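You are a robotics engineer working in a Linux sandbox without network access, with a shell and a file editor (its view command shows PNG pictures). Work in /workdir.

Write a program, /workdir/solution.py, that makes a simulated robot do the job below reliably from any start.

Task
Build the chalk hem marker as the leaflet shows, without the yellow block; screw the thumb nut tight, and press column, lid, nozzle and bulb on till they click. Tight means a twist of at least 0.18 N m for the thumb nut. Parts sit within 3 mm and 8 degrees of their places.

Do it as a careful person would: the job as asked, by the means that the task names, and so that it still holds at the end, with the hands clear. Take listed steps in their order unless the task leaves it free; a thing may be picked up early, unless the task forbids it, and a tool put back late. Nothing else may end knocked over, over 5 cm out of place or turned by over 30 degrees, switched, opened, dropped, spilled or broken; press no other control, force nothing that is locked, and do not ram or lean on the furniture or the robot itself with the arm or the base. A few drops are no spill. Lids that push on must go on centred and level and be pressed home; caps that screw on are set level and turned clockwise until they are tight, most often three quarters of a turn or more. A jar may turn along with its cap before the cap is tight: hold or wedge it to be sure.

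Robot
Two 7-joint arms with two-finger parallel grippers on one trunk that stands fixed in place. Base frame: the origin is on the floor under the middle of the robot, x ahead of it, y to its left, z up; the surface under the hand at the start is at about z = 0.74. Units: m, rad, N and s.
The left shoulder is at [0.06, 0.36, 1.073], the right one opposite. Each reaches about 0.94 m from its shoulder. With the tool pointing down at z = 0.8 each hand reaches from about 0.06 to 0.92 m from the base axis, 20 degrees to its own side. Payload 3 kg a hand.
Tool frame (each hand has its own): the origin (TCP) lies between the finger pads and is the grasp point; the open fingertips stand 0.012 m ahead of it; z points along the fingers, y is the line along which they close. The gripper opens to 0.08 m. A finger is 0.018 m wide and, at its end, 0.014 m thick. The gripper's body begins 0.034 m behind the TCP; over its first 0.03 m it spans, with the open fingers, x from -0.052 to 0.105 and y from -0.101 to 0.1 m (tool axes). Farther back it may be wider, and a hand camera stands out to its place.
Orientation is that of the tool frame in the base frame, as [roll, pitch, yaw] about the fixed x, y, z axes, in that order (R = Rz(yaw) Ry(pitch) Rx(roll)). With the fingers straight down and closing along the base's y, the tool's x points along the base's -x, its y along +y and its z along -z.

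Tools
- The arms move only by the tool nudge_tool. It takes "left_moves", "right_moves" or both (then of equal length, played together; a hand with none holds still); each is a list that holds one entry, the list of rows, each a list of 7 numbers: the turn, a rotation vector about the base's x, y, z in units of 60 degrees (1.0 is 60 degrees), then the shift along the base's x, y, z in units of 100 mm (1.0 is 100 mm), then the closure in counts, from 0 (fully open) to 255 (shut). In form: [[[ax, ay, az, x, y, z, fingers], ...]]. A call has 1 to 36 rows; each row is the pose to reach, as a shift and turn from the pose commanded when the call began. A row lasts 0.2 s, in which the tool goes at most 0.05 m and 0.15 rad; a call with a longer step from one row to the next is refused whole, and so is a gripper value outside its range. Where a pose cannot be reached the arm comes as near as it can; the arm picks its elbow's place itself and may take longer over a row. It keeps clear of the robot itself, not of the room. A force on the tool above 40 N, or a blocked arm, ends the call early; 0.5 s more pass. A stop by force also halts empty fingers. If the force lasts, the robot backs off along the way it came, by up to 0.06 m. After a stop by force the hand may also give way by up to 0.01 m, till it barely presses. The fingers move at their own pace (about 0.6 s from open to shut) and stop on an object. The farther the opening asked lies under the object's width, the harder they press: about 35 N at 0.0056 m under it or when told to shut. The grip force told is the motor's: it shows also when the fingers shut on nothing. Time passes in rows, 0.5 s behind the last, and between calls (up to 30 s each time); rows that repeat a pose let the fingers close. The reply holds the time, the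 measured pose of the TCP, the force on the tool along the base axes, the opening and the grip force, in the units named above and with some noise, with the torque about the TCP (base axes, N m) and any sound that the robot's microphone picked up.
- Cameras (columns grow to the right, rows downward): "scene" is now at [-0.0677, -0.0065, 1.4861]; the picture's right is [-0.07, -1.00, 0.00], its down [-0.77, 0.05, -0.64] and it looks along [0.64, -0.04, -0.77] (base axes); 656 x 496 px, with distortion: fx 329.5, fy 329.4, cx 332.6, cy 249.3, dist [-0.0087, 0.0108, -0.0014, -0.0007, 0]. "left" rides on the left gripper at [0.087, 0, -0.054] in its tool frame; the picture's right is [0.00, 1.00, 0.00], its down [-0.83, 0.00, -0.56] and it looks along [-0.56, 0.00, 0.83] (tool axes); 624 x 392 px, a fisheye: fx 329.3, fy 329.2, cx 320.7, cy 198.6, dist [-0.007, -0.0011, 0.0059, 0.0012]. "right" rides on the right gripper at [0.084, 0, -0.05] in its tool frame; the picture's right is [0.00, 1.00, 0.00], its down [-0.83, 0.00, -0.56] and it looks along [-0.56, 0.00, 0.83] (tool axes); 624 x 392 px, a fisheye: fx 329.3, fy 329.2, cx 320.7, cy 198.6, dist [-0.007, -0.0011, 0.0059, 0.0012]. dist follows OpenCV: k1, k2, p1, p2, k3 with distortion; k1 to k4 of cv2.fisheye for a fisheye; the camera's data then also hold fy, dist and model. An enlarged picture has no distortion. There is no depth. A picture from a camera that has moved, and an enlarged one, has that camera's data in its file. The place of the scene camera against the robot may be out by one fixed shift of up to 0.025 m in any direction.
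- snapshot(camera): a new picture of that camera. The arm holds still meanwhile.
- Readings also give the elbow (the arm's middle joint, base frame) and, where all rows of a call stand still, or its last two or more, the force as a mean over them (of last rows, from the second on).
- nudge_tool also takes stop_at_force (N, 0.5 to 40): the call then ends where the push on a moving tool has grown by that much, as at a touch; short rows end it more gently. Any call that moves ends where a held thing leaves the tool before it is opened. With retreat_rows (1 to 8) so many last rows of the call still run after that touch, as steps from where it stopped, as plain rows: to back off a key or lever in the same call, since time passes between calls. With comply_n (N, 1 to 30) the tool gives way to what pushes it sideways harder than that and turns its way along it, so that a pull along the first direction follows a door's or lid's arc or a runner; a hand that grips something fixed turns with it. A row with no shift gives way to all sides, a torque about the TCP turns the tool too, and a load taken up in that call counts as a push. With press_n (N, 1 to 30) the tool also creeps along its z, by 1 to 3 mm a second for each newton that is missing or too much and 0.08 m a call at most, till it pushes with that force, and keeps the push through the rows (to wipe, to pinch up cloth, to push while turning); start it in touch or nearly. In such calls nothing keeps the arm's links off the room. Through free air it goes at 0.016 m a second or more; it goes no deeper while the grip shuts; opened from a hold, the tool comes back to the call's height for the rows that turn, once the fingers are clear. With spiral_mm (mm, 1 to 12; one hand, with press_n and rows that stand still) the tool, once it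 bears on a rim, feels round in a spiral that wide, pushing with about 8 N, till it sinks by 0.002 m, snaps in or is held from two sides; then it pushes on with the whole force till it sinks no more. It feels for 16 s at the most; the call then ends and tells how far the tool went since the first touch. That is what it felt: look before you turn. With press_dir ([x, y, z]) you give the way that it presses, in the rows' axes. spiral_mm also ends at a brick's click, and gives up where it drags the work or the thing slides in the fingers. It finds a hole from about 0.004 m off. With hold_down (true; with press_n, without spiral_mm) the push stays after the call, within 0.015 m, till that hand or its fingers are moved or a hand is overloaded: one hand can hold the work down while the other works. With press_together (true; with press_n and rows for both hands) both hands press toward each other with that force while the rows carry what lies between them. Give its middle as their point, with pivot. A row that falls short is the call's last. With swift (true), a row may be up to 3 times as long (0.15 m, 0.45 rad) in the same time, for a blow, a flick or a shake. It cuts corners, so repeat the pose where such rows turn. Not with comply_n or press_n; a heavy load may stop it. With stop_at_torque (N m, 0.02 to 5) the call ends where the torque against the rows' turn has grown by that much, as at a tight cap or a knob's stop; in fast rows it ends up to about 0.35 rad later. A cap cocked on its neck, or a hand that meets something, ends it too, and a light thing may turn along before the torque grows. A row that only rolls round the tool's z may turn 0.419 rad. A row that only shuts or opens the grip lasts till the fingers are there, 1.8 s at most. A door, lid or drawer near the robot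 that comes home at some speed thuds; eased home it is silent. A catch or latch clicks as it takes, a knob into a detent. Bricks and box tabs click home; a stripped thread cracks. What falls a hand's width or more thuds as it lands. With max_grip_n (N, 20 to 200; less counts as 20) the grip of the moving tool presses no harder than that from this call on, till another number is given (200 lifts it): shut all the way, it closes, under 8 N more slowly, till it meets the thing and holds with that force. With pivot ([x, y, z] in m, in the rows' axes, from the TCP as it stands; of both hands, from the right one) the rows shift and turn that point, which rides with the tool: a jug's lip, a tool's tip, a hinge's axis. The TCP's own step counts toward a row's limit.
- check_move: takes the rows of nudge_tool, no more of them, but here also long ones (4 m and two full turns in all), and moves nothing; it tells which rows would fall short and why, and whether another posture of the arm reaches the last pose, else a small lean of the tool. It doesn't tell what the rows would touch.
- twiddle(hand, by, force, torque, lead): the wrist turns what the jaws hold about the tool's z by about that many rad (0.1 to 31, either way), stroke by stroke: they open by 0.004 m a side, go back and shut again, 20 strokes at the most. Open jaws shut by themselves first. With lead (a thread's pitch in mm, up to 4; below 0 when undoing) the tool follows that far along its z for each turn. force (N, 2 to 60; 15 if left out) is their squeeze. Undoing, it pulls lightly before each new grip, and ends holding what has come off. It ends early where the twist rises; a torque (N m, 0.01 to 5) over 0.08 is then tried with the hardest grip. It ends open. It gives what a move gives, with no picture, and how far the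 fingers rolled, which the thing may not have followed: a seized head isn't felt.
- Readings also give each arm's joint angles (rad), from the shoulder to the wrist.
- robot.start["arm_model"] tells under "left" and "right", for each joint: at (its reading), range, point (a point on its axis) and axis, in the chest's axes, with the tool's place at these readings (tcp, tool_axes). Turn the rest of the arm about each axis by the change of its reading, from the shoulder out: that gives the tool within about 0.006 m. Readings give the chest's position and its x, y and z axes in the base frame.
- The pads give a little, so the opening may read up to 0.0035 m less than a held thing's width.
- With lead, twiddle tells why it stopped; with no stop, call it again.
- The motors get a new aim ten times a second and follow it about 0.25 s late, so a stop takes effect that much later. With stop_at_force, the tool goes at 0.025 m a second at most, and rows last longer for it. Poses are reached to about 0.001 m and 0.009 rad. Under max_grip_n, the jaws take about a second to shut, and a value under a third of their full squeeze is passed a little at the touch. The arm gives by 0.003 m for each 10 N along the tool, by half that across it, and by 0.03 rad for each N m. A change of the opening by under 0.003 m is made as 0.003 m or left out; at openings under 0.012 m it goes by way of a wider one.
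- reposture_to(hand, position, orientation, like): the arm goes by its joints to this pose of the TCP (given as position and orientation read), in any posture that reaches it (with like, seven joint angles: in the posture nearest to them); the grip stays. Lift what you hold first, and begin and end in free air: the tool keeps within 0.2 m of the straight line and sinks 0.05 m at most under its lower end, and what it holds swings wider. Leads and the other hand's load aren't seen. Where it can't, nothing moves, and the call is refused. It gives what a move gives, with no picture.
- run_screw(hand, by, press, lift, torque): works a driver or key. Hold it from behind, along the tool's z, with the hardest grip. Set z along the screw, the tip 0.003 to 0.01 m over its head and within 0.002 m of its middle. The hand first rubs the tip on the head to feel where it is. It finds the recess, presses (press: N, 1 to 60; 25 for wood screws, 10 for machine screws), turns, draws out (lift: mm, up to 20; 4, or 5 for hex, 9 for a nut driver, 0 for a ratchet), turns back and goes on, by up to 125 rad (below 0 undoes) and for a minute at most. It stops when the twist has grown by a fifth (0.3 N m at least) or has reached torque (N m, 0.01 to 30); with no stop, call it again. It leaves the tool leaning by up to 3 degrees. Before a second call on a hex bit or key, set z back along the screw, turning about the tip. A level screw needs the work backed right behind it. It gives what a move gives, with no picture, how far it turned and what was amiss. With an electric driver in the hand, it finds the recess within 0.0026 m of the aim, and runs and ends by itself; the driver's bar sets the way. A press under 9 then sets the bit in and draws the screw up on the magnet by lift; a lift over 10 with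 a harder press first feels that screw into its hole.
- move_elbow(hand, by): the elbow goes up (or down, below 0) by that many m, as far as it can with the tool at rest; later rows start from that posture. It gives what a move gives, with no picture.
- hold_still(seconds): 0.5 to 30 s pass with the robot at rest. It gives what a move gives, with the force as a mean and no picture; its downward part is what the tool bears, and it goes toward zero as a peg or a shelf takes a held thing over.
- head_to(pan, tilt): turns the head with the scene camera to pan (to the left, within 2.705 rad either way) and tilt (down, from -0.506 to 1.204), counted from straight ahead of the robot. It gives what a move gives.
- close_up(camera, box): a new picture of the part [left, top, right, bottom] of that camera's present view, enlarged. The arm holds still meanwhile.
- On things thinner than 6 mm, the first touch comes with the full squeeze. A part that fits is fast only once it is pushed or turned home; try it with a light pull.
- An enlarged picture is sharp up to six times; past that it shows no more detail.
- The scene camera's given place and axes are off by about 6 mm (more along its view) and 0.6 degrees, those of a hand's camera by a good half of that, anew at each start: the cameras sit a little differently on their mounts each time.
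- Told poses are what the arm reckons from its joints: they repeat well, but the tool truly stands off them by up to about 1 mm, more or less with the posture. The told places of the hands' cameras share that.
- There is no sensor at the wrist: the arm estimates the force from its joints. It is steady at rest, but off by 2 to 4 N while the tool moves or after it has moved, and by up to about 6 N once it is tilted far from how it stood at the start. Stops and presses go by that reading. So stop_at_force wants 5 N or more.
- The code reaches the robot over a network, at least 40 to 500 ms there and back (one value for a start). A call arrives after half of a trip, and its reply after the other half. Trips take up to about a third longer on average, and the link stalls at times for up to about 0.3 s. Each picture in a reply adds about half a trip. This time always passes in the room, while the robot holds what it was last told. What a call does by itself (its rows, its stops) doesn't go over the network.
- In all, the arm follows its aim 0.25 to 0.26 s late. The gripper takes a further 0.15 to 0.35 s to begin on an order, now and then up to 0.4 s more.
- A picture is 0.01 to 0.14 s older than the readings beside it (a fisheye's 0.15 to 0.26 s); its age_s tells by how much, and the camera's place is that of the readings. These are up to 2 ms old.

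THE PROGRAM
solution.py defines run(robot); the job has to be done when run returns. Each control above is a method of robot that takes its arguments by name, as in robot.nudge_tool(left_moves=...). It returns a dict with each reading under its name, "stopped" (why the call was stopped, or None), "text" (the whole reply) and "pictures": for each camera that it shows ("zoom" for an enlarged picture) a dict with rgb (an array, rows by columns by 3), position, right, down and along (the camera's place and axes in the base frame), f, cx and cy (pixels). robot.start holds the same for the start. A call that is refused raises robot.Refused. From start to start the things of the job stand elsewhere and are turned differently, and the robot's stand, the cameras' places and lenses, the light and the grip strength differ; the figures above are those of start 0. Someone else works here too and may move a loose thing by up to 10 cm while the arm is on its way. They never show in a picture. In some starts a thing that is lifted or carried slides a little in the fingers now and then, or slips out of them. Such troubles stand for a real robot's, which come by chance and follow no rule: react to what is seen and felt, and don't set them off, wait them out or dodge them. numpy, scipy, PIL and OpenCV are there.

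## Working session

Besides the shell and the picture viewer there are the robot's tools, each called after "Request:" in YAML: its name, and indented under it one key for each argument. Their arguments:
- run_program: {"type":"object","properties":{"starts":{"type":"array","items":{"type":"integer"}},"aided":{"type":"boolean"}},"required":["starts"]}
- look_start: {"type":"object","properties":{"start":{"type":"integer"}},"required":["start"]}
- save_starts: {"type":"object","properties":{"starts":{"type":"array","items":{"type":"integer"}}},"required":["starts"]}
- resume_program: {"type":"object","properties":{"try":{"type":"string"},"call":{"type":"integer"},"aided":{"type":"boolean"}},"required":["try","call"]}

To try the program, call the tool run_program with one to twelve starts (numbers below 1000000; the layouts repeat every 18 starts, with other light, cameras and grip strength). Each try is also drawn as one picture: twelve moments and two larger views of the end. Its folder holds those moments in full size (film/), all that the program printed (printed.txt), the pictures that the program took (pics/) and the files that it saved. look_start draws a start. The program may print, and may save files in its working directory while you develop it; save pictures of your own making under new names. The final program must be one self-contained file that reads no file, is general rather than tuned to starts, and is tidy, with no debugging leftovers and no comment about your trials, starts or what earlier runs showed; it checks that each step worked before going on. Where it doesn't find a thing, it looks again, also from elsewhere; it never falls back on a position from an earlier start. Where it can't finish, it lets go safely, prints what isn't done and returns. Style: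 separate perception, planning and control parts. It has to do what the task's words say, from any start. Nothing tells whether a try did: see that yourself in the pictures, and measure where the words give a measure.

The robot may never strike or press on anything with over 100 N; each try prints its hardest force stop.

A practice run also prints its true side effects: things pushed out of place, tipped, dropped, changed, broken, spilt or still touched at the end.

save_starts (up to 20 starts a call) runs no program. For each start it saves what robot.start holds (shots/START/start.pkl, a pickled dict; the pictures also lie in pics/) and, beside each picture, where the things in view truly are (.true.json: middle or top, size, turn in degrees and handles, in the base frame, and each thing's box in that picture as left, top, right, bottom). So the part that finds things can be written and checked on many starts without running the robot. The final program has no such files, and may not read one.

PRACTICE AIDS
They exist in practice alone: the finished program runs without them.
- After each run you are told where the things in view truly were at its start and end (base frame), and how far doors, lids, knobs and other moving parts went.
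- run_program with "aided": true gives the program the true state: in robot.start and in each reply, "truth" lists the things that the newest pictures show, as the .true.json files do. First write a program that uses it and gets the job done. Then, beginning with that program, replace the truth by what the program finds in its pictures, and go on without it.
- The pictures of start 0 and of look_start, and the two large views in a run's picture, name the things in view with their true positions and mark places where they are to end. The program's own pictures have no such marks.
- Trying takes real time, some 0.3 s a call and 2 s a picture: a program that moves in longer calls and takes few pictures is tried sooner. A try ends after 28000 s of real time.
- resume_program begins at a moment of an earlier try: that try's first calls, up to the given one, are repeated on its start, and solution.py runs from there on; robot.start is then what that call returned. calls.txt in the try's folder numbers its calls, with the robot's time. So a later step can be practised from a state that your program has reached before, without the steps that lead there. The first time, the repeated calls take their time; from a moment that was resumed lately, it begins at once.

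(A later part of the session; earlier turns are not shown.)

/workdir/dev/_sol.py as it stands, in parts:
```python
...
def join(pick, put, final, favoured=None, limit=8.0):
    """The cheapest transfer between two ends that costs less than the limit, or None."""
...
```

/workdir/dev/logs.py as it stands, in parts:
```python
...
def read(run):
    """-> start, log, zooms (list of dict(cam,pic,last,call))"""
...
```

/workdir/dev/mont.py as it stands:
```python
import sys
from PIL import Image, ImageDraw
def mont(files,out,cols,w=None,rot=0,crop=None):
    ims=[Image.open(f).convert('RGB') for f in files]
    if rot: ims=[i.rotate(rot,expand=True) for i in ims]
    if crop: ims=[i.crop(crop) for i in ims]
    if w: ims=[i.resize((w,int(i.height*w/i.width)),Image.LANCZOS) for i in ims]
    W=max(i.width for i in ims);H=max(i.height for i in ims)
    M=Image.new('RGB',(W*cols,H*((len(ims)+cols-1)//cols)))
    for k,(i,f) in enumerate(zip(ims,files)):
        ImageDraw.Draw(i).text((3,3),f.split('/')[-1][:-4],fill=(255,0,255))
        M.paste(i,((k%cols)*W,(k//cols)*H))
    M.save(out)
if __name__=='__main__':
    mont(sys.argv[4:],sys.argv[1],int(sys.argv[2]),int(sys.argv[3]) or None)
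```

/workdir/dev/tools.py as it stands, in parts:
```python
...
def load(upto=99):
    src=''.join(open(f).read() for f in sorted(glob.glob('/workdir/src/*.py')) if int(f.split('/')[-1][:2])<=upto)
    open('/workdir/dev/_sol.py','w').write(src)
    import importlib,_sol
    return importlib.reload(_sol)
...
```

View /tmp/m.png

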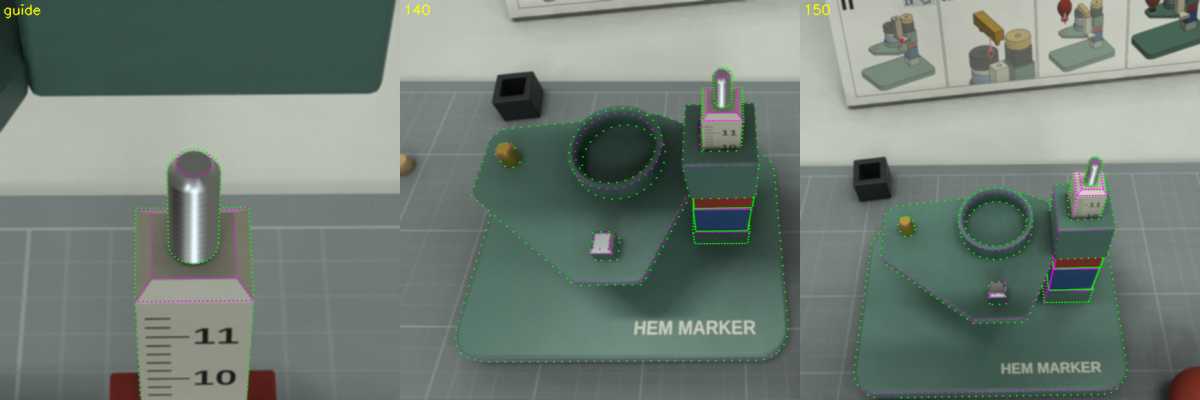

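Request:
run_program:
  starts: [18,21,27,31,34,35,23,24,30,32,41,42]
  aided: true

```text
start 18: the program ran to its end; ended at 755 s after 347 calls; force stops 0; side effects: none; picture: runs/020_start18/film.png
truly, at the start (base frame, m): hem marker base middle [0.588, -0.028, 0.763], turned -90.0 degrees; blue gauge block middle [0.426, 0.265, 0.763], turned -176.0 degrees; red gauge block middle [0.635, 0.377, 0.754], turned -15.0 degrees; marker carriage middle [0.436, -0.014, 0.764], turned -43.0 degrees; top sleeve middle [0.685, 0.12, 0.76], turned -51.0 degrees; chalk jar middle [0.408, -0.127, 0.77], turned -161.0 degrees; chalk sieve middle [0.588, -0.304, 0.755], turned -50.0 degrees; feed pipe middle [0.403, -0.281, 0.759], turned 5.0 degrees; scale column middle [0.638, 0.122, 0.811], turned -90.0 degrees; thumb nut middle [0.523, 0.216, 0.754], turned 164.0 degrees; jar lid middle [0.422, -0.385, 0.756], turned 82.0 degrees; fan nozzle middle [0.672, -0.379, 0.76], turned 112.0 degrees; puffer bulb middle [0.693, -0.125, 0.766], turned 142.0 degrees; yellow gauge block middle [0.638, 0.212, 0.759], turned -80.0 degrees; hem marker work board middle [0.548, -0.028, 0.75], turned -90.0 degrees; hem marker leaflet middle [0.853, 0.059, 0.873], turned -85.0 degrees
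truly, at the end (base frame, m): hem marker base middle [0.583, -0.027, 0.763], turned -95.0 degrees; blue gauge block middle [0.59, -0.076, 0.795], turned 175.0 degrees; red gauge block middle [0.591, -0.076, 0.816], turned -6.0 degrees; marker carriage middle [0.585, -0.029, 0.838], turned -96.0 degrees; top sleeve middle [0.59, -0.076, 0.864], turned -8.0 degrees; chalk jar middle [0.599, -0.033, 0.849], turned -62.0 degrees; chalk sieve middle [0.599, -0.033, 0.86], turned -147.0 degrees; feed pipe middle [0.579, -0.03, 0.879], turned 82.0 degrees; scale column middle [0.591, -0.076, 0.826], turned -5.0 degrees; thumb nut middle [0.591, -0.076, 0.88], turned 3.0 degrees; jar lid middle [0.599, -0.033, 0.87], turned 2.0 degrees; fan nozzle middle [0.546, -0.027, 0.853], turned -96.0 degrees; puffer bulb middle [0.604, 0.015, 0.856], turned 48.0 degrees; yellow gauge block middle [0.638, 0.212, 0.759], turned -80.0 degrees
The hem marker is built.
real 1474 s, cpu 89 s

start 21: the program ran to its end; ended at 851 s after 392 calls; force stops 0; side effects: none; picture: runs/020_start21/film.png
truly, at the start (base frame, m): hem marker base middle [0.533, 0.01, 0.763], turned -90.0 degrees; blue gauge block middle [0.416, 0.26, 0.763], turned -3.0 degrees; red gauge block middle [0.637, 0.242, 0.756], turned -152.0 degrees; marker carriage middle [0.374, 0.009, 0.764], turned -14.0 degrees; top sleeve middle [0.334, 0.127, 0.76], turned -58.0 degrees; chalk jar middle [0.565, -0.176, 0.77], turned 137.0 degrees; chalk sieve middle [0.653, -0.229, 0.755], turned 88.0 degrees; feed pipe middle [0.47, -0.35, 0.759], turned 88.0 degrees; scale column middle [0.583, 0.161, 0.811], turned -90.0 degrees; thumb nut middle [0.327, 0.241, 0.752], turned -46.0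 degrees; jar lid middle [0.678, -0.283, 0.747], turned -127.0 degrees; fan nozzle middle [0.367, -0.322, 0.76], turned 90.0 degrees; puffer bulb middle [0.634, -0.175, 0.766], turned -76.0 degrees; yellow gauge block middle [0.582, 0.251, 0.759], turned -80.0 degrees; hem marker leaflet middle [0.828, 0.026, 0.873], turned -78.0 degrees; hem marker work board middle [0.493, 0.01, 0.75], turned -90.0 degrees
truly, at the end (base frame, m): hem marker base middle [0.534, 0.008, 0.763], turned -91.0 degrees; blue gauge block middle [0.545, -0.04, 0.795], turned -1.0 degrees; red gauge block middle [0.546, -0.04, 0.816], turned 88.0 degrees; marker carriage middle [0.537, 0.006, 0.838], turned -92.0 degrees; top sleeve middle [0.545, -0.04, 0.864], turned -5.0 degrees; chalk jar middle [0.551, 0.004, 0.849], turned -162.0 degrees; chalk sieve middle [0.552, 0.004, 0.86], turned 100.0 degrees; feed pipe middle [0.531, 0.005, 0.879], turned 89.0 degrees; scale column middle [0.545, -0.04, 0.826], turned 179.0 degrees; thumb nut middle [0.545, -0.04, 0.88], turned 137.0 degrees; jar lid middle [0.551, 0.004, 0.87], turned -49.0 degrees; fan nozzle middle [0.498, 0.005, 0.853], turned -91.0 degrees; puffer bulb middle [0.552, 0.052, 0.856], turned 120.0 degrees; yellow gauge block middle [0.582, 0.25, 0.759], turned -80.0 degrees
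The hem marker is built.
real 1610 s, cpu 119 s

start 27: the program did not end by itself; ended at 7 s after 10 calls; force stops 0; side effects: none; picture: runs/020_start27/film.png
truly, at the start (base frame, m): hem marker base middle [0.585, -0.04, 0.763], turned -90.0 degrees; blue gauge block middle [0.529, 0.263, 0.763], turned -15.0 degrees; red gauge block middle [0.715, 0.197, 0.753], turned 158.0 degrees; marker carriage middle [0.692, -0.036, 0.764], turned -88.0 degrees; top sleeve middle [0.388, 0.094, 0.76], turned -159.0 degrees; chalk jar middle [0.669, -0.166, 0.77], turned -35.0 degrees; chalk sieve middle [0.56, -0.432, 0.755], turned 98.0 degrees; feed pipe middle [0.629, -0.376, 0.759], turned 28.0 degrees; scale column middle [0.635, 0.11, 0.811], turned -90.0 degrees; thumb nut middle [0.412, 0.215, 0.754], turned -82.0 degrees; jar lid middle [0.45, -0.365, 0.756], turned 28.0 degrees; fan nozzle middle [0.563, -0.313, 0.76], turned -2.0 degrees; puffer bulb middle [0.446, -0.029, 0.766], turned -5.0 degrees; yellow gauge block middle [0.635, 0.2, 0.759], turned -80.0 degrees; hem marker work board middle [0.545, -0.04, 0.75], turned -90.0 degrees; hem marker leaflet middle [0.862, 0.015, 0.873], turned -87.0 degrees
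truly, at the end (base frame, m): hem marker base middle [0.585, -0.04, 0.763], turned -90.0 degrees; blue gauge block middle [0.529, 0.263, 0.763], turned -15.0 degrees; red gauge block middle [0.715, 0.197, 0.753], turned 158.0 degrees; marker carriage middle [0.692, -0.036, 0.764], turned -88.0 degrees; top sleeve middle [0.388, 0.094, 0.76], turned -159.0 degrees; chalk jar middle [0.669, -0.166, 0.77], turned -35.0 degrees; chalk sieve middle [0.56, -0.432, 0.755], turned 98.0 degrees; feed pipe middle [0.629, -0.376, 0.759], turned 28.0 degrees; scale column middle [0.635, 0.11, 0.811], turned -90.0 degrees; thumb nut middle [0.412, 0.215, 0.754], turned -82.0 degrees; jar lid middle [0.45, -0.365, 0.756], turned 28.0 degrees; fan nozzle middle [0.563, -0.313, 0.76], turned -2.0 degrees; puffer bulb middle [0.446, -0.029, 0.766], turned -5.0 degrees; yellow gauge block middle [0.635, 0.2, 0.759], turned -80.0 degrees

start 31: the program ran to its end; ended at 908 s after 386 calls; force stops 0; side effects: none; picture: runs/020_start31/film.png
truly, at the start (base frame, m): hem marker base middle [0.69, 0.117, 0.763], turned -88.0 degrees; blue gauge block middle [0.724, 0.478, 0.763], turned 79.0 degrees; red gauge block middle [0.508, 0.385, 0.756], turned -61.0 degrees; marker carriage middle [0.554, 0.107, 0.764], turned -164.0 degrees; top sleeve middle [0.535, 0.2, 0.76], turned 16.0 degrees; chalk jar middle [0.8, 0.05, 0.77], turned 42.0 degrees; chalk sieve middle [0.518, -0.222, 0.755], turned 58.0 degrees; feed pipe middle [0.802, -0.123, 0.759], turned -171.0 degrees; scale column middle [0.736, 0.268, 0.811], turned -88.0 degrees; thumb nut middle [0.59, 0.324, 0.754], turned -147.0 degrees; jar lid middle [0.751, -0.202, 0.756], turned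 -165.0 degrees; fan nozzle middle [0.6, -0.173, 0.76], turned 133.0 degrees; puffer bulb middle [0.609, -0.061, 0.766], turned -105.0 degrees; hem marker work board middle [0.65, 0.116, 0.75], turned -88.0 degrees; yellow gauge block middle [0.734, 0.358, 0.759], turned -78.0 degrees
truly, at the end (base frame, m): hem marker base middle [0.696, 0.121, 0.763], turned -99.0 degrees; blue gauge block middle [0.7, 0.072, 0.795], turned -10.0 degrees; red gauge block middle [0.7, 0.072, 0.816], turned 170.0 degrees; marker carriage middle [0.698, 0.119, 0.838], turned -100.0 degrees; top sleeve middle [0.7, 0.072, 0.864], turned -102.0 degrees; chalk jar middle [0.712, 0.114, 0.849], turned -78.0 degrees; chalk sieve middle [0.713, 0.113, 0.86], turned -6.0 degrees; feed pipe middle [0.693, 0.118, 0.879], turned -102.0 degrees; scale column middle [0.7, 0.072, 0.826], turned 170.0 degrees; thumb nut middle [0.7, 0.072, 0.88], turned -14.0 degrees; jar lid middle [0.712, 0.114, 0.87], turned -12.0 degrees; fan nozzle middle [0.659, 0.124, 0.853], turned -101.0 degrees; puffer bulb middle [0.72, 0.162, 0.856], turned 74.0 degrees; yellow gauge block middle [0.734, 0.359, 0.759], turned -78.0 degrees; hem marker work board middle [0.651, 0.116, 0.75], turned -88.0 degrees
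Looking again: the carriage is not where it was.
The hem marker is built.
real 1665 s, cpu 130 s

start 34: the program ran to its end; ended at 1438 s after 572 calls; force stops 0; side effects: none; picture: runs/020_start34/film.png
truly, at the start (base frame, m): hem marker base middle [0.729, -0.052, 0.763], turned -90.0 degrees; blue gauge block middle [0.834, 0.183, 0.763], turned -124.0 degrees; red gauge block middle [0.64, 0.241, 0.756], turned 128.0 degrees; marker carriage middle [0.593, -0.099, 0.764], turned 71.0 degrees; top sleeve middle [0.577, 0.114, 0.76], turned -44.0 degrees; chalk jar middle [0.533, -0.218, 0.77], turned 162.0 degrees; chalk sieve middle [0.574, -0.333, 0.755], turned -137.0 degrees; feed pipe middle [0.688, -0.27, 0.759], turned -175.0 degrees; scale column middle [0.78, 0.098, 0.811], turned -90.0 degrees; thumb nut middle [0.537, 0.245, 0.754], turned 7.0 degrees; jar lid middle [0.703, -0.368, 0.756], turned -82.0 degrees; fan nozzle middle [0.775, -0.425, 0.76], turned 72.0 degrees; puffer bulb middle [0.827, -0.165, 0.766], turned 70.0 degrees; hem marker work board middle [0.689, -0.052, 0.75], turned -90.0 degrees; yellow gauge block middle [0.78, 0.188, 0.759], turned -80.0 degrees
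truly, at the end (base frame, m): hem marker base middle [0.73, -0.052, 0.763], turned -90.0 degrees; blue gauge block middle [0.742, -0.1, 0.795], turned -179.0 degrees; red gauge block middle [0.742, -0.099, 0.816], turned -91.0 degrees; marker carriage middle [0.732, -0.054, 0.838], turned -90.0 degrees; top sleeve middle [0.742, -0.1, 0.864], turned -90.0 degrees; chalk jar middle [0.747, -0.056, 0.849], turned -92.0 degrees; chalk sieve middle [0.747, -0.056, 0.86], turned -61.0 degrees; feed pipe middle [0.727, -0.056, 0.879], turned -89.0 degrees; scale column middle [0.742, -0.1, 0.826], turned 90.0 degrees; thumb nut middle [0.742, -0.1, 0.88], turned -64.0 degrees; jar lid middle [0.747, -0.056, 0.87], turned 52.0 degrees; fan nozzle middle [0.693, -0.056, 0.853], turned -90.0 degrees; puffer bulb middle [0.862, -0.059, 0.761], turned -138.0 degrees; yellow gauge block middle [0.78, 0.188, 0.759], turned -80.0 degrees
Looking again: the part slipped out of the left hand.
Looking again: the fingers did not close on the column.
Looking again: the part slipped out of the right hand.
Looking again: the part slipped out of the left hand.
Looking again: the fingers did not close on the nozzle.
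Looking again: the bulb does not sit in its place.
Looking again: there is no way to take the bulb.
Looking again: there is no way to take the bulb.
Looking again: there is no way to take the bulb.
Looking again: there is no way to take the bulb.
Giving up: there is no way to take the bulb.
Not done; not fitted: bulb.
real 2284 s, cpu 273 s

start 35: the program ran to its end; ended at 868 s after 356 calls; force stops 0; side effects: none; picture: runs/020_start35/film.png
truly, at the start (base frame, m): hem marker base middle [0.585, -0.04, 0.763], turned -90.0 degrees; blue gauge block middle [0.551, 0.276, 0.763], turned -9.0 degrees; red gauge block middle [0.555, 0.231, 0.756], turned -102.0 degrees; marker carriage middle [0.445, -0.083, 0.764], turned -113.0 degrees; top sleeve middle [0.442, 0.129, 0.76], turned -36.0 degrees; chalk jar middle [0.741, -0.2, 0.756], turned 91.0 degrees; chalk sieve middle [0.669, -0.386, 0.755], turned 107.0 degrees; feed pipe middle [0.573, -0.258, 0.759], turned -171.0 degrees; scale column middle [0.635, 0.11, 0.811], turned -90.0 degrees; thumb nut middle [0.443, 0.181, 0.754], turned -47.0 degrees; jar lid middle [0.53, -0.311, 0.756], turned -77.0 degrees; fan nozzle middle [0.558, -0.407, 0.76], turned 13.0 degrees; puffer bulb middle [0.688, 0.063, 0.766], turned -163.0 degrees; yellow gauge block middle [0.635, 0.2, 0.759], turned -80.0 degrees; hem marker work board middle [0.545, -0.04, 0.75], turned -90.0 degrees; hem marker leaflet middle [0.897, 0.022, 0.873], turned -86.0 degrees
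truly, at the end (base frame, m): hem marker base middle [0.583, -0.042, 0.763], turned -89.0 degrees; blue gauge block middle [0.596, -0.091, 0.795], turned 1.0 degrees; red gauge block middle [0.596, -0.09, 0.816], turned -180.0 degrees; marker carriage middle [0.585, -0.045, 0.838], turned -89.0 degrees; top sleeve middle [0.596, -0.091, 0.864], turned -90.0 degrees; chalk jar middle [0.599, -0.046, 0.849], turned 13.0 degrees; chalk sieve middle [0.598, -0.045, 0.86], turned 179.0 degrees; feed pipe middle [0.58, -0.046, 0.879], turned -89.0 degrees; scale column middle [0.596, -0.09, 0.826], turned -89.0 degrees; thumb nut middle [0.596, -0.09, 0.88], turned -85.0 degrees; jar lid middle [0.599, -0.046, 0.87], turned -153.0 degrees; fan nozzle middle [0.546, -0.047, 0.853], turned -90.0 degrees; puffer bulb middle [0.599, 0.002, 0.856], turned 84.0 degrees; yellow gauge block middle [0.635, 0.2, 0.759], turned -80.0 degrees
The hem marker is built.
real 1614 s, cpu 96 s

start 23: the program ran to its end; ended at 1697 s after 794 calls; force stops 0; side effects: none; picture: runs/020_start23/film.png
truly, at the start (base frame, m): hem marker base middle [0.735, 0.06, 0.763], turned -90.0 degrees; blue gauge block middle [0.572, 0.281, 0.763], turned -38.0 degrees; red gauge block middle [0.794, 0.41, 0.756], turned -148.0 degrees; marker carriage middle [0.581, 0.148, 0.764], turned -87.0 degrees; top sleeve middle [0.829, 0.12, 0.76], turned 20.0 degrees; chalk jar middle [0.545, -0.084, 0.77], turned -156.0 degrees; chalk sieve middle [0.658, -0.268, 0.755], turned 115.0 degrees; feed pipe middle [0.86, -0.175, 0.755], turned 165.0 degrees; scale column middle [0.785, 0.21, 0.811], turned -90.0 degrees; thumb nut middle [0.761, 0.357, 0.754], turned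 140.0 degrees; jar lid middle [0.737, -0.327, 0.756], turned 14.0 degrees; fan nozzle middle [0.659, -0.17, 0.76], turned -74.0 degrees; puffer bulb middle [0.846, -0.073, 0.766], turned 102.0 degrees; yellow gauge block middle [0.785, 0.3, 0.759], turned -80.0 degrees; hem marker work board middle [0.695, 0.06, 0.75], turned -90.0 degrees
truly, at the end (base frame, m): hem marker base middle [0.734, 0.061, 0.763], turned -91.0 degrees; blue gauge block middle [0.745, 0.013, 0.795], turned 179.0 degrees; red gauge block middle [0.745, 0.013, 0.816], turned 87.0 degrees; marker carriage middle [0.735, 0.059, 0.838], turned -92.0 degrees; top sleeve middle [0.745, 0.012, 0.864], turned -92.0 degrees; chalk jar middle [0.751, 0.057, 0.849], turned -20.0 degrees; chalk sieve middle [0.751, 0.057, 0.86], turned 7.0 degrees; feed pipe middle [0.576, -0.161, 0.755], turned -9.0 degrees; scale column middle [0.745, 0.013, 0.826], turned 179.0 degrees; thumb nut middle [0.745, 0.013, 0.88], turned -86.0 degrees; jar lid middle [0.751, 0.057, 0.87], turned 28.0 degrees; fan nozzle middle [0.696, 0.058, 0.853], turned -92.0 degrees; puffer bulb middle [0.846, -0.074, 0.766], turned 100.0 degrees; yellow gauge block middle [0.785, 0.3, 0.759], turned -80.0 degrees
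Looking again: the pipe does not come to lie so that it can be fitted.
Looking again: the pipe does not come to lie so that it can be fitted.
Looking again: the pipe does not come to lie so that it can be fitted.
Looking again: the pipe does not come to lie so that it can be fitted.
Looking again: the pipe does not come to lie so that it can be fitted.
Giving up: the pipe does not come to lie so that it can be fitted.
Not done; not fitted: pipe, bulb.
real 2807 s, cpu 361 s

start 24: the program ran to its end; ended at 908 s after 373 calls; force stops 0; side effects: none; picture: runs/020_start24/film.png
truly, at the start (base frame, m): hem marker base middle [0.676, -0.076, 0.763], turned -23.0 degrees; blue gauge block middle [0.533, 0.297, 0.763], turned 23.0 degrees; red gauge block middle [0.545, 0.346, 0.756], turned -140.0 degrees; marker carriage middle [0.493, 0.044, 0.764], turned -89.0 degrees; top sleeve middle [0.555, 0.16, 0.76], turned -102.0 degrees; chalk jar middle [0.467, -0.193, 0.765], turned -116.0 degrees; chalk sieve middle [0.824, -0.246, 0.746], turned -27.0 degrees; feed pipe middle [0.514, -0.336, 0.759], turned 125.0 degrees; scale column middle [0.735, 0.11, 0.811], turned -90.0 degrees; thumb nut middle [0.76, 0.337, 0.754], turned 107.0 degrees; jar lid middle [0.62, -0.307, 0.756], turned 39.0 degrees; fan nozzle middle [0.587, -0.447, 0.758], turned -78.0 degrees; puffer bulb middle [0.859, -0.225, 0.757], turned 180.0 degrees; yellow gauge block middle [0.735, 0.2, 0.759], turned -80.0 degrees; hem marker work board middle [0.645, -0.04, 0.75], turned -90.0 degrees
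truly, at the end (base frame, m): hem marker base middle [0.679, -0.072, 0.763], turned -29.0 degrees; blue gauge block middle [0.727, -0.085, 0.795], turned 61.0 degrees; red gauge block middle [0.726, -0.085, 0.816], turned -30.0 degrees; marker carriage middle [0.681, -0.071, 0.838], turned -30.0 degrees; top sleeve middle [0.727, -0.085, 0.864], turned 57.0 degrees; chalk jar middle [0.69, -0.059, 0.849], turned 26.0 degrees; chalk sieve middle [0.69, -0.059, 0.86], turned 103.0 degrees; feed pipe middle [0.68, -0.077, 0.879], turned -28.0 degrees; scale column middle [0.727, -0.085, 0.826], turned -119.0 degrees; thumb nut middle [0.727, -0.085, 0.88], turned -57.0 degrees; jar lid middle [0.69, -0.059, 0.87], turned -126.0 degrees; fan nozzle middle [0.664, -0.106, 0.852], turned -30.0 degrees; puffer bulb middle [0.649, -0.036, 0.856], turned -87.0 degrees; yellow gauge block middle [0.735, 0.2, 0.759], turned -80.0 degrees
The hem marker is built.
real 1647 s, cpu 188 s

start 30: the program ran to its end; ended at 727 s after 356 calls; force stops 0; side effects: none; picture: runs/020_start30/film.png
truly, at the start (base frame, m): hem marker base middle [0.537, -0.036, 0.763], turned -88.0 degrees; blue gauge block middle [0.357, 0.218, 0.763], turned 162.0 degrees; red gauge block middle [0.43, 0.209, 0.756], turned -98.0 degrees; marker carriage middle [0.406, 0.11, 0.764], turned 177.0 degrees; top sleeve middle [0.568, 0.161, 0.76], turned -64.0 degrees; chalk jar middle [0.356, -0.09, 0.77], turned -13.0 degrees; chalk sieve middle [0.477, -0.243, 0.755], turned 72.0 degrees; feed pipe middle [0.355, -0.283, 0.759], turned -174.0 degrees; scale column middle [0.582, 0.116, 0.811], turned -88.0 degrees; thumb nut middle [0.549, 0.289, 0.754], turned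 107.0 degrees; jar lid middle [0.382, -0.371, 0.756], turned 1.0 degrees; fan nozzle middle [0.597, -0.368, 0.76], turned -176.0 degrees; puffer bulb middle [0.625, -0.121, 0.766], turned 129.0 degrees; yellow gauge block middle [0.579, 0.205, 0.759], turned -78.0 degrees; hem marker leaflet middle [0.812, 0.065, 0.873], turned -94.0 degrees; hem marker work board middle [0.497, -0.037, 0.75], turned -88.0 degrees
truly, at the end (base frame, m): hem marker base middle [0.535, -0.035, 0.763], turned -90.0 degrees; blue gauge block middle [0.547, -0.083, 0.795], turned -91.0 degrees; red gauge block middle [0.547, -0.082, 0.816], turned -91.0 degrees; marker carriage middle [0.537, -0.037, 0.838], turned -90.0 degrees; top sleeve middle [0.547, -0.083, 0.864], turned 179.0 degrees; chalk jar middle [0.552, -0.038, 0.849], turned 49.0 degrees; feed pipe middle [0.532, -0.039, 0.879], turned 92.0 degrees; scale column middle [0.547, -0.083, 0.826], turned -179.0 degrees; thumb nut middle [0.547, -0.083, 0.88], turned 48.0 degrees; jar lid middle [0.552, -0.038, 0.87], turned -179.0 degrees; fan nozzle middle [0.498, -0.039, 0.853], turned -89.0 degrees; puffer bulb middle [0.552, 0.009, 0.856], turned 124.0 degrees; yellow gauge block middle [0.579, 0.206, 0.759], turned -78.0 degrees
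The hem marker is built.
real 1429 s, cpu 85 s

start 32: the program ran to its end; ended at 855 s after 392 calls; force stops 0; side effects: none; picture: runs/020_start32/film.png
truly, at the start (base frame, m): hem marker base middle [0.537, -0.012, 0.763], turned -90.0 degrees; blue gauge block middle [0.547, 0.277, 0.763], turned 144.0 degrees; red gauge block middle [0.479, 0.329, 0.756], turned -177.0 degrees; marker carriage middle [0.349, 0.035, 0.764], turned 80.0 degrees; top sleeve middle [0.635, 0.075, 0.76], turned -82.0 degrees; chalk jar middle [0.348, -0.135, 0.77], turned -32.0 degrees; chalk sieve middle [0.46, -0.429, 0.75], turned 2.0 degrees; feed pipe middle [0.379, -0.353, 0.759], turned -64.0 degrees; scale column middle [0.587, 0.138, 0.811], turned -90.0 degrees; thumb nut middle [0.447, 0.196, 0.754], turned -178.0 degrees; jar lid middle [0.425, -0.263, 0.756], turned -166.0 degrees; fan nozzle middle [0.661, -0.298, 0.758], turned 0.0 degrees; puffer bulb middle [0.466, -0.132, 0.766], turned 176.0 degrees; yellow gauge block middle [0.586, 0.228, 0.759], turned -80.0 degrees; hem marker leaflet middle [0.85, -0.082, 0.873], turned -82.0 degrees; hem marker work board middle [0.497, -0.012, 0.75], turned -90.0 degrees
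truly, at the end (base frame, m): hem marker base middle [0.538, -0.014, 0.763], turned -90.0 degrees; blue gauge block middle [0.55, -0.062, 0.795], turned 0.0 degrees; red gauge block middle [0.55, -0.062, 0.816], turned -90.0 degrees; marker carriage middle [0.539, -0.016, 0.838], turned -90.0 degrees; top sleeve middle [0.549, -0.062, 0.864], turned 90.0 degrees; chalk jar middle [0.554, -0.017, 0.849], turned -1.0 degrees; feed pipe middle [0.534, -0.018, 0.879], turned 92.0 degrees; scale column middle [0.55, -0.062, 0.826], turned -180.0 degrees; thumb nut middle [0.55, -0.062, 0.88], turned -8.0 degrees; jar lid middle [0.554, -0.017, 0.87], turned 133.0 degrees; fan nozzle middle [0.5, -0.018, 0.852], turned -92.0 degrees; puffer bulb middle [0.554, 0.03, 0.856], turned 123.0 degrees; yellow gauge block middle [0.586, 0.228, 0.759], turned -80.0 degrees
Looking again: the part slipped out of the left hand.
The hem marker is built.
real 1737 s, cpu 123 s

start 41: the program crashed; ended at 1709 s after 713 calls; force stops 0; side effects: none; picture: runs/020_start41/film.png
truly, at the start (base frame, m): hem marker base middle [0.735, 0.06, 0.763], turned -90.0 degrees; blue gauge block middle [0.572, 0.281, 0.763], turned -38.0 degrees; red gauge block middle [0.794, 0.41, 0.756], turned -148.0 degrees; marker carriage middle [0.581, 0.149, 0.764], turned -87.0 degrees; top sleeve middle [0.829, 0.12, 0.76], turned 20.0 degrees; chalk jar middle [0.545, -0.084, 0.77], turned -156.0 degrees; chalk sieve middle [0.658, -0.268, 0.755], turned 115.0 degrees; feed pipe middle [0.86, -0.175, 0.755], turned 165.0 degrees; scale column middle [0.785, 0.21, 0.811], turned -90.0 degrees; thumb nut middle [0.761, 0.357, 0.754], turned 140.0 degrees; jar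 lid middle [0.737, -0.327, 0.756], turned 14.0 degrees; fan nozzle middle [0.659, -0.17, 0.76], turned -74.0 degrees; puffer bulb middle [0.846, -0.073, 0.766], turned 102.0 degrees; yellow gauge block middle [0.785, 0.3, 0.759], turned -80.0 degrees; hem marker work board middle [0.695, 0.06, 0.75], turned -90.0 degrees
truly, at the end (base frame, m): hem marker base middle [0.74, 0.062, 0.763], turned -97.0 degrees; blue gauge block middle [0.746, 0.012, 0.795], turned 173.0 degrees; red gauge block middle [0.745, 0.013, 0.816], turned 82.0 degrees; marker carriage middle [0.741, 0.059, 0.838], turned -98.0 degrees; top sleeve middle [0.745, 0.012, 0.864], turned 82.0 degrees; chalk jar middle [0.756, 0.055, 0.849], turned -170.0 degrees; chalk sieve middle [0.755, 0.055, 0.86], turned 18.0 degrees; feed pipe middle [0.57, -0.16, 0.755], turned -9.0 degrees; scale column middle [0.745, 0.013, 0.826], turned -7.0 degrees; thumb nut middle [0.745, 0.013, 0.88], turned -65.0 degrees; jar lid middle [0.756, 0.055, 0.87], turned 53.0 degrees; fan nozzle middle [0.702, 0.063, 0.852], turned -98.0 degrees; puffer bulb middle [0.847, -0.075, 0.766], turned 100.0 degrees; hem marker work board middle [0.695, 0.06, 0.75], turned -90.0 degrees; yellow gauge block middle [0.785, 0.3, 0.759], turned -80.0 degrees; hem marker leaflet middle [1.035, -0.003, 0.873], turned -103.0 degrees
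fitted.
Looking again: the pipe does not come to lie so that it can be fitted.
Looking again: the pipe does not come to lie so that it can be fitted.
Looking again: the pipe does not come to lie so that it can be fitted.
Looking again: the pipe does not come to lie so that it can be fitted.
Not done; not fitted: pipe, bulb.
real 2660 s, cpu 294 s
Traceback (most recent call last):
  File "solution.py", line 2835, in run
    try: _run(rec)
         ~~~~^^^^^
  File "solution.py", line 2806, in run
    job.build()
    ~~~~~~~~~^^
  File "solution.py", line 2727, in build
    self.do(step)
    ~~~~~~~^^^^^^
  File "solution.py", line 2862, in _do_marked
    _do(self,step,troubled)
    ~~~^^^^^^^^^^^^^^^^^^^^
  File "solution.py", line 2762, in do
    self.persist(work, functools.partial(self.recover, step), troubled)
    ~~~~~~~~~~~~^^^^^^^^^^^^^^^^^^^^^^^^^^^^^^^^^^^^^^^^^^^^^^^^^^^^^^^
  File "solution.py", line 2738, in persist
    recover()
    ~~~~~~~^^
  File "solution.py", line 2783, in recover
    arm, seated = self.lookout.look_at_guide(step)
                  ~~~~~~~~~~~~~~~~~~~~~~~~~~^^^^^^
  File "solution.py", line 2409, in look_at_guide
    world, shape, arm = self.world, SHAPES[step.name], self.view_guide(step)
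                                                       ~~~~~~~~~~~~~~~^^^^^^
  File "solution.py", line 2402, in view_guide
    arm = self.view_from(carry(seat_of(step, self.world), shape.middle + half * Z), 0.13 + shape.radius + half,
  File "solution.py", line 2467, in view_from
    self.rig.go(arm, pose)
    ~~~~~~~~~~~^^^^^^^^^^^
  File "solution.py", line 2132, in go
    self.travel(arm, goal, SETTLE)
    ~~~~~~~~~~~^^^^^^^^^^^^^^^^^^^
  File "solution.py", line 2154, in travel
    if arm.follow(rows, settle)["stopped"]:
       ~~~~~~~~~~^^^^^^^^^^^^^^
  File "solution.py", line 2046, in follow
    reply = self.link.call("nudge_tool", **{f"{self.hand}_moves": [self.rows(batch)]}, **options)
  File "solution.py", line 1960, in call
    reply = getattr(self.robot, name)(**arguments)
  File "solution.py", line 2826, in g
    if r.get('clock',0)>_CAP: raise SystemError('time cap')
                              ^^^^^^^^^^^^^^^^^^^^^^^^^^^^^
SystemError: time cap

start 42: the program ran to its end; ended at 943 s after 412 calls; force stops 0; side effects: none; picture: runs/020_start42/film.png
truly, at the start (base frame, m): hem marker base middle [0.676, -0.076, 0.763], turned -23.0 degrees; blue gauge block middle [0.533, 0.297, 0.763], turned 23.0 degrees; red gauge block middle [0.545, 0.346, 0.756], turned -140.0 degrees; marker carriage middle [0.493, 0.044, 0.764], turned -89.0 degrees; top sleeve middle [0.555, 0.16, 0.76], turned -102.0 degrees; chalk jar middle [0.467, -0.193, 0.765], turned -116.0 degrees; chalk sieve middle [0.824, -0.246, 0.746], turned -27.0 degrees; feed pipe middle [0.514, -0.336, 0.759], turned 125.0 degrees; scale column middle [0.735, 0.11, 0.811], turned -90.0 degrees; thumb nut middle [0.76, 0.337, 0.754], turned 107.0 degrees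; jar lid middle [0.62, -0.307, 0.756], turned 39.0 degrees; fan nozzle middle [0.587, -0.448, 0.758], turned -78.0 degrees; puffer bulb middle [0.859, -0.225, 0.757], turned 180.0 degrees; yellow gauge block middle [0.735, 0.2, 0.759], turned -80.0 degrees; hem marker work board middle [0.645, -0.04, 0.75], turned -90.0 degrees
truly, at the end (base frame, m): hem marker base middle [0.677, -0.075, 0.763], turned -26.0 degrees; blue gauge block middle [0.725, -0.085, 0.795], turned 154.0 degrees; red gauge block middle [0.725, -0.085, 0.816], turned 64.0 degrees; marker carriage middle [0.68, -0.074, 0.838], turned -27.0 degrees; top sleeve middle [0.726, -0.086, 0.864], turned 63.0 degrees; chalk jar middle [0.689, -0.062, 0.849], turned 22.0 degrees; chalk sieve middle [0.689, -0.062, 0.86], turned 104.0 degrees; feed pipe middle [0.679, -0.08, 0.879], turned -26.0 degrees; scale column middle [0.726, -0.085, 0.826], turned -116.0 degrees; thumb nut middle [0.726, -0.085, 0.88], turned -6.0 degrees; jar lid middle [0.689, -0.062, 0.87], turned -124.0 degrees; fan nozzle middle [0.664, -0.11, 0.853], turned -26.0 degrees; puffer bulb middle [0.645, -0.041, 0.856], turned -96.0 degrees; yellow gauge block middle [0.735, 0.2, 0.759], turned -80.0 degrees
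The hem marker is built.
real 1684 s, cpu 175 s
```

```bash
cd /workdir; ls runs/020_start27; cat runs/020_start27/printed.txt | tail -5; tail -4 runs/020_start27/calls.txt | cut -c1-200; free -m | head -2; cat /sys/fs/cgroup/memory.max /sys/fs/cgroup/memory.events 2>/dev/null | tr '\n' ' '; echo; grep -A 32 "===== pipe" runs/020_start23/notes.txt | cut -c1-140
```

```text
calls.txt
film
film.png
pics
printed.txt
solution.py
7 6.5 s close_up
8 6.5 s close_up
9 6.6 s close_up
10 6.7 s close_up
               total        used        free      shared  buff/cache   available
Mem:            3984         371        3143          13         701        3613

[328] ===== pipe t=695
[334] study pipe [(0.57, 91), (0.79, 90)] d0.3 -0.9 0.4 r-0.4 -1.0 -0.3
[334] plan pipe right False 2.1 slant 15 15 tcp [-13.7  -0.3  17.4]
[336] inspect pipe (0.76, array([ 0. , -0.7,  0.1]), 90.1)
[339] grasp pipe False 0.053 33.1 d-0.5 0.1 0.2 r-0.2 0.0 -0.0
[344] held pipe 0.95 d-0.2 0.1 -0.2 r-0.0 0.1 0.0 True gap 0.053
[346] set down True d0.5 -0.3 0.2 r-0.1 0.1 0.1
[352] study pipe [(0.88, 90), (0.81, 88)] d-0.1 0.3 0.5 r-1.5 -1.3 -0.0
[352] plan pipe right False 3.5 slant 21 38 tcp [11.1  0.  14.5]
[355] inspect pipe (0.65, array([-1. ,  0.8, -0. ]), 89.7)
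[358] grasp pipe False 0.053 33.1 d0.1 0.5 -0.5 r0.0 -0.2 0.0
[363] held pipe 0.96 d-1.2 -0.7 4.7 r0.4 10.4 0.4 True gap 0.053
[365] set down False d0.6 -0.2 -3.0 r-0.1 -0.1 -0.1
[367] plan pipe right True 0.8 slant 0 0 tcp [ 0.  0. 23.]
[369] inspect pipe (0.78, array([-2.7,  1.7, -4.5]), 89.0)
[369] plan pipe right False 3.4 slant 22 38 tcp [11.1  0.  14.5]
[372] inspect pipe (0.76, array([ 0.5, -0.5, -0.6]), 89.6)
[375] grasp pipe False 0.053 33.0 d-0.1 0.5 0.1 r0.1 0.1 -0.3
[379] held pipe 0.96 d-1.9 -0.7 5.1 r0.3 10.6 0.4 True gap 0.053
[381] set down False d-0.1 0.2 -3.2 r-0.1 0.0 -0.0
[383] plan pipe right True 0.8 slant 0 0 tcp [ 0.  0. 23.]
[385] inspect pipe (0.78, array([-0.8,  0.9, -4.4]), 89.0)
[385] plan pipe right False 3.4 slant 22 38 tcp [11.1  0.  14.5]
[387] inspect pipe (0.77, array([ 0.4, -0. , -0.5]), 89.6)
[390] grasp pipe False 0.053 33.0 d0.1 -0.2 -0.7 r0.1 0.0 -0.0
[395] held pipe 0.96 d-1.6 -0.7 5.2 r0.3 10.3 0.1 True gap 0.053
[397] set down False d0.6 -0.1 -3.0 r0.1 0.1 -0.1
[399] TROUBLE the pipe does not come to lie so that it can be fitted
[407] refresh 0.89 {'yellow block': (0.92, 3), 'bulb': (0.91, 2), 'pipe': (0.67, 20)} missing []
[409] marker 0.68 181 d-0.7 -0.9 -0.1 r0.0 0.1 -0.1
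[410] on guide 0.0 d-0.0 0.1 -0.0 r0.1 0.2 -0.5
[416] study pipe [(0.92, 89), (0.92, 90)] d-0.2 1.8 -0.1 r0.8 -0.5 0.2
[416] plan pipe right False 3.5 slant 22 38 tcp [11.1  0.  14.5]
```

```bash
cd /workdir; grep -A 30 "===== bulb" runs/020_start34/notes.txt | cut -c1-200; grep -h "held bulb\|grasp bulb" runs/020_*/notes.txt | cut -c1-110; grep -B6 -A1 "carriage is not where" runs/020_start31/notes.txt | cut -c1-140
```

```text
[453] ===== bulb t=1113
[457] study bulb [(0.95, 78), (0.89, 77)] d-0.2 -0.3 -0.1 r-0.6 -0.2 0.2
[457] plan bulb right True 1.8 slant 15 68 tcp [ 5.6  0.  41.2]
[459] inspect bulb (0.94, array([-0.2,  0.3,  0. ]), 78.2)
[462] grasp bulb False 0.0283 27.9 d-0.0 -0.9 -0.9 r-0.1 -0.1 -0.1
[466] held bulb 0.85 d4.5 -4.5 6.6 r2.7 12.3 6.1 False gap 0.0283
[467] guide carriage 0.76 140 d-1.3 0.3 0.0 r-0.0 0.0 -0.7
[471] down True d0.2 0.8 12.4 r-0.1 -0.1 0.0 [2.5, -1.4, 2.8] None
[472] feel d-4.1 0.5 2.2 r-0.2 1.1 -0.1 {'stopped': 'stopped in row 3 (right hand): it sank and bears again, or is held from two sides; the commanded pose is now the measured one', 'the right tool wen
[473] press 22 d0.2 1.4 -0.1 r-0.2 -0.2 -0.1 [1.0, -0.4, 3.3] None
[474] press 32 d1.1 0.6 -0.2 r-0.0 -0.2 0.1 [0.0, -1.2, 6.0] None
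[479] press 22 d4.4 0.3 -2.1 r0.5 -0.8 -0.1 [1.5, -2.2, -0.2] None
[480] press 32 d-0.1 0.5 -17.8 r0.0 0.0 0.0 [1.8, -1.4, 0.4] None
[482] seated bulb 0.02 0.0 294 d-0.0 0.2 0.6 r-0.0 0.1 0.0
[484] marker 0.57 143 d0.7 -0.7 -0.0 r0.0 0.1 0.2
[485] seated bulb 0.01 0.0 216 d-0.2 -0.1 -0.3 r-0.0 0.3 0.0
[485] TROUBLE the bulb does not sit in its place
[493] refresh 0.94 {'yellow block': (0.96, 2)} missing ['bulb']
[495] marker 0.68 157 d3.1 -0.3 0.2 r-0.0 0.0 -1.6
[496] on guide 0.01 d0.5 0.0 8.2 r0.3 -0.3 0.0
[499] search None
[501] search (0.66, array([ 0.87 , -0.067,  0.757]))
[505] study bulb [(0.63, 74), (0.61, 74)] d-0.2 0.1 0.3 r-0.2 -0.3 0.1
[505] TROUBLE there is no way to take the bulb
[513] refresh 0.94 {'yellow block': (0.96, 2)} missing []
[515] marker 0.72 156 d3.0 -0.3 0.2 r-0.0 0.0 -1.4
[516] on guide 0.01 d1.2 0.5 3.8 r-0.4 -1.6 0.0
[520] study bulb [(0.93, 110), (0.94, 110)] d-0.7 0.5 0.2 r-1.3 0.6 0.0
[520] TROUBLE there is no way to take the bulb
[529] refresh 0.95 {'yellow block': (0.96, 2)} missing []
[531] marker 0.71 160 d2.9 -0.6 0.2 r-0.1 0.1 -1.5
[320] grasp bulb False 0.0278 31.0 d0.3 -0.1 -0.0 r0.0 -0.2 -0.2
[326] held bulb 0.86 d-0.1 -0.2 -0.1 r-0.1 -0.2 -1.1 True gap 0.0363
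[354] grasp bulb False 0.0289 26.4 d0.4 0.3 0.2 r0.0 0.1 0.1
[360] held bulb 0.76 d2.5 -2.5 -0.4 r4.5 1.3 2.9 False gap 0.0289
[373] held bulb 0.98 d-1.2 1.9 2.7 r-3.2 2.5 -2.0 True gap 0.0364
[331] grasp bulb False 0.0426 32.6 d0.1 0.2 -0.2 r-0.0 -0.0 -0.1
[335] held bulb 0.69 d0.6 -0.4 1.0 r2.8 -1.2 -0.2 False gap 0.0422
[350] grasp bulb False 0.028 32.2 d0.3 -0.3 -1.0 r-0.2 0.0 0.3
[355] held bulb 0.99 d0.2 0.3 0.2 r0.4 -1.2 1.0 True gap 0.0362
[327] grasp bulb False 0.0276 32.6 d-0.2 -0.1 -0.6 r-0.0 -0.1 -0.2
[332] held bulb 0.7 d0.5 -5.5 0.4 r4.7 1.3 6.3 False gap 0.0276
[363] grasp bulb False 0.0282 27.9 d0.6 -0.1 0.3 r-0.1 0.1 0.1
[368] held bulb 0.69 d1.4 0.5 -2.5 r-6.1 0.2 -4.5 False gap 0.0282
[355] grasp bulb False 0.0275 34.0 d-0.1 0.1 -0.2 r0.0 0.2 -0.2
[359] held bulb 0.55 d5.4 4.3 0.3 r-3.1 5.6 -5.3 False gap 0.0282
[372] held bulb 0.98 d-4.8 -0.0 0.1 r-1.2 -3.2 0.2 True gap 0.0363
[462] grasp bulb False 0.0283 27.9 d-0.0 -0.9 -0.9 r-0.1 -0.1 -0.1
[466] held bulb 0.85 d4.5 -4.5 6.6 r2.7 12.3 6.1 False gap 0.0283
[332] grasp bulb False 0.026 44.7 d-0.2 -0.5 -0.8 r0.1 -0.1 0.0
[337] held bulb 0.91 d-0.3 0.2 -0.2 r-0.4 -0.1 -0.2 True gap 0.0358
[370] grasp bulb False 0.0441 28.5 d0.2 0.1 -0.3 r-0.2 0.1 0.2
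[374] held bulb 0.59 d0.8 -0.7 1.3 r3.3 4.8 0.5 False gap 0.0441
[390] grasp bulb False 0.0276 31.7 d-0.2 0.2 -0.6 r0.0 0.2 0.5
[395] held bulb 0.95 d-0.1 0.4 -0.1 r0.5 -0.2 1.4 True gap 0.0363
[197] plan jar left True 1.1 slant 12 12 tcp [ 0.6  0.  34.9]
[200] inspect jar (0.79, array([ 1.5,  0.4, -0.3]), 0.5)
[203] grasp jar False 0.0313 33.5 d0.9 0.2 0.5 r0.3 0.1 -0.2
[209] held jar 0.85 d-0.4 -0.0 -0.5 r0.1 0.4 -0.3 True gap 0.0313
[211] marker 0.27 165 d0.9 -0.1 0.0 r-0.0 -0.0 -1.9
[211] guide carriage 0.21 275 d5.1 -2.0 0.0 r-0.0 0.0 0.1
[211] TROUBLE the carriage is not where it was
[216] held jar 0.84 d-0.0 -0.0 -0.0 r0.0 -0.0 0.1 True gap 0.0313
```

```bash
cd /workdir/dev; export OMP_NUM_THREADS=1; cat > t25.py <<'EOF'
import pickle,sys,glob,re
for d in sorted(glob.glob('/workdir/runs/%s_start*'%sys.argv[1])):
    try: notes=open(d+'/notes.txt').read().splitlines(); s,log=pickle.load(open(d+'/log.pkl','rb'))
    except Exception: continue
    for l in notes:
        if 'plan bulb' in l: hand=l.split()[3]; pl=l
        if 'grasp bulb' in l:
            c=int(l.split(']')[0][1:]); out=[]
            for n,k,r in log[c-1:c+14]:
                if n=='close_up' or isinstance(r,str): continue
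                out.append('%s%.0f/%.0f@%.0f'%({'nudge_tool':'','move_elbow':'E'}[n]+('c' if 'stop_at_force' in k else '')+('f' if 'spiral_mm' in k else ''),r[hand+'_finger_gap']*1e3,r[hand+'_finger_force'],r['clock']-log[c-1][2]['clock']))
            print(d[-2:],pl.split('slant')[1],' '.join(out))
EOF
python3 t25.py 020; R=../runs; python3 mont.py /tmp/m.png 4 400 $R/020_start34/d466_* $R/020_start30/d332_* $R/020_start32/d359_* $R/020_start31/d368_* $R/020_start21/d360_* $R/020_start21/d373_* $R/020_start32/d372_* $R/020_start18/d326_*
```

```text
18  45 33 tcp [-1.6  0.  43.5] 28/31@0 28/31@1 28/31@8 28/31@13 28/31@15 c36/31@17 36/31@20 36/32@22 c36/31@25 c36/31@28 45/0@29 45/0@31
21  11 80 tcp [ 3.   0.  37.5] 29/26@0 29/26@1 E29/26@2 29/26@9 29/26@12 c29/25@14 35/26@17 36/26@19 36/25@21 c36/26@22 f36/26@28 c36/25@29 f36/26@35
24  15 15 tcp [-11.5   4.2  28.5] 43/33@0 42/33@1 42/32@10 c42/32@13 42/32@16 c42/32@19 56/0@20 56/1@23 79/0@26 79/0@31 79/0@39 79/0@41
24  34 45 tcp [-2.1  0.  43.1] 28/32@0 28/32@1 36/36@7 E36/36@9 c36/36@12 36/37@15 36/36@16 36/36@18 c36/36@21 c36/36@25 45/0@26 45/0@29
30  25 56 tcp [ 7.5  0.  38. ] 28/33@0 28/32@1 28/33@6 E28/32@7 c28/32@10 36/34@14 36/35@15 c36/35@17 f36/35@26 c36/35@29 c36/35@33 45/0@35 45/0@37
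31  23 56 tcp [-2.5  0.  42.7] 28/28@0 28/28@1 28/28@8 28/28@10 c28/28@13 36/34@17 36/34@19 c36/34@21 f36/34@26 c36/34@29 45/0@31 45/0@33
32  16 68 tcp [ 8.3  0.  36.4] 28/34@0 28/34@1 28/30@7 c28/30@9 36/36@14 36/36@15 36/35@17 c36/35@18 f36/35@25 c36/35@26 f36/35@43 c36/35@45 36/35@46
34  15 68 tcp [ 5.6  0.  41.2] 28/28@0 28/28@2 28/28@6 c28/28@9 36/30@13 36/31@16 36/32@17 c36/31@19 f36/31@26 c36/31@29 c36/31@34 45/0@36 45/0@39
35  23 56 tcp [-2.5  0.  40.7] 26/45@0 26/45@2 35/45@8 E36/45@10 c36/44@13 36/45@16 36/45@18 36/45@20 c36/45@23 c36/45@27 45/0@28 45/0@31
42  15 16 tcp [-11.5   4.1  28.4] 44/28@0 44/28@1 44/29@10 c44/28@12 44/28@15 c44/29@19 58/0@20 58/0@22 80/0@25 80/0@30 E80/0@31 80/0@39
42  34 45 tcp [-2.1  0.  43.1] 28/32@0 28/32@1 28/32@6 E36/33@8 c36/32@10 36/32@13 36/32@15 c36/32@18 c36/32@21 45/0@22 45/0@25 80/0@28
```

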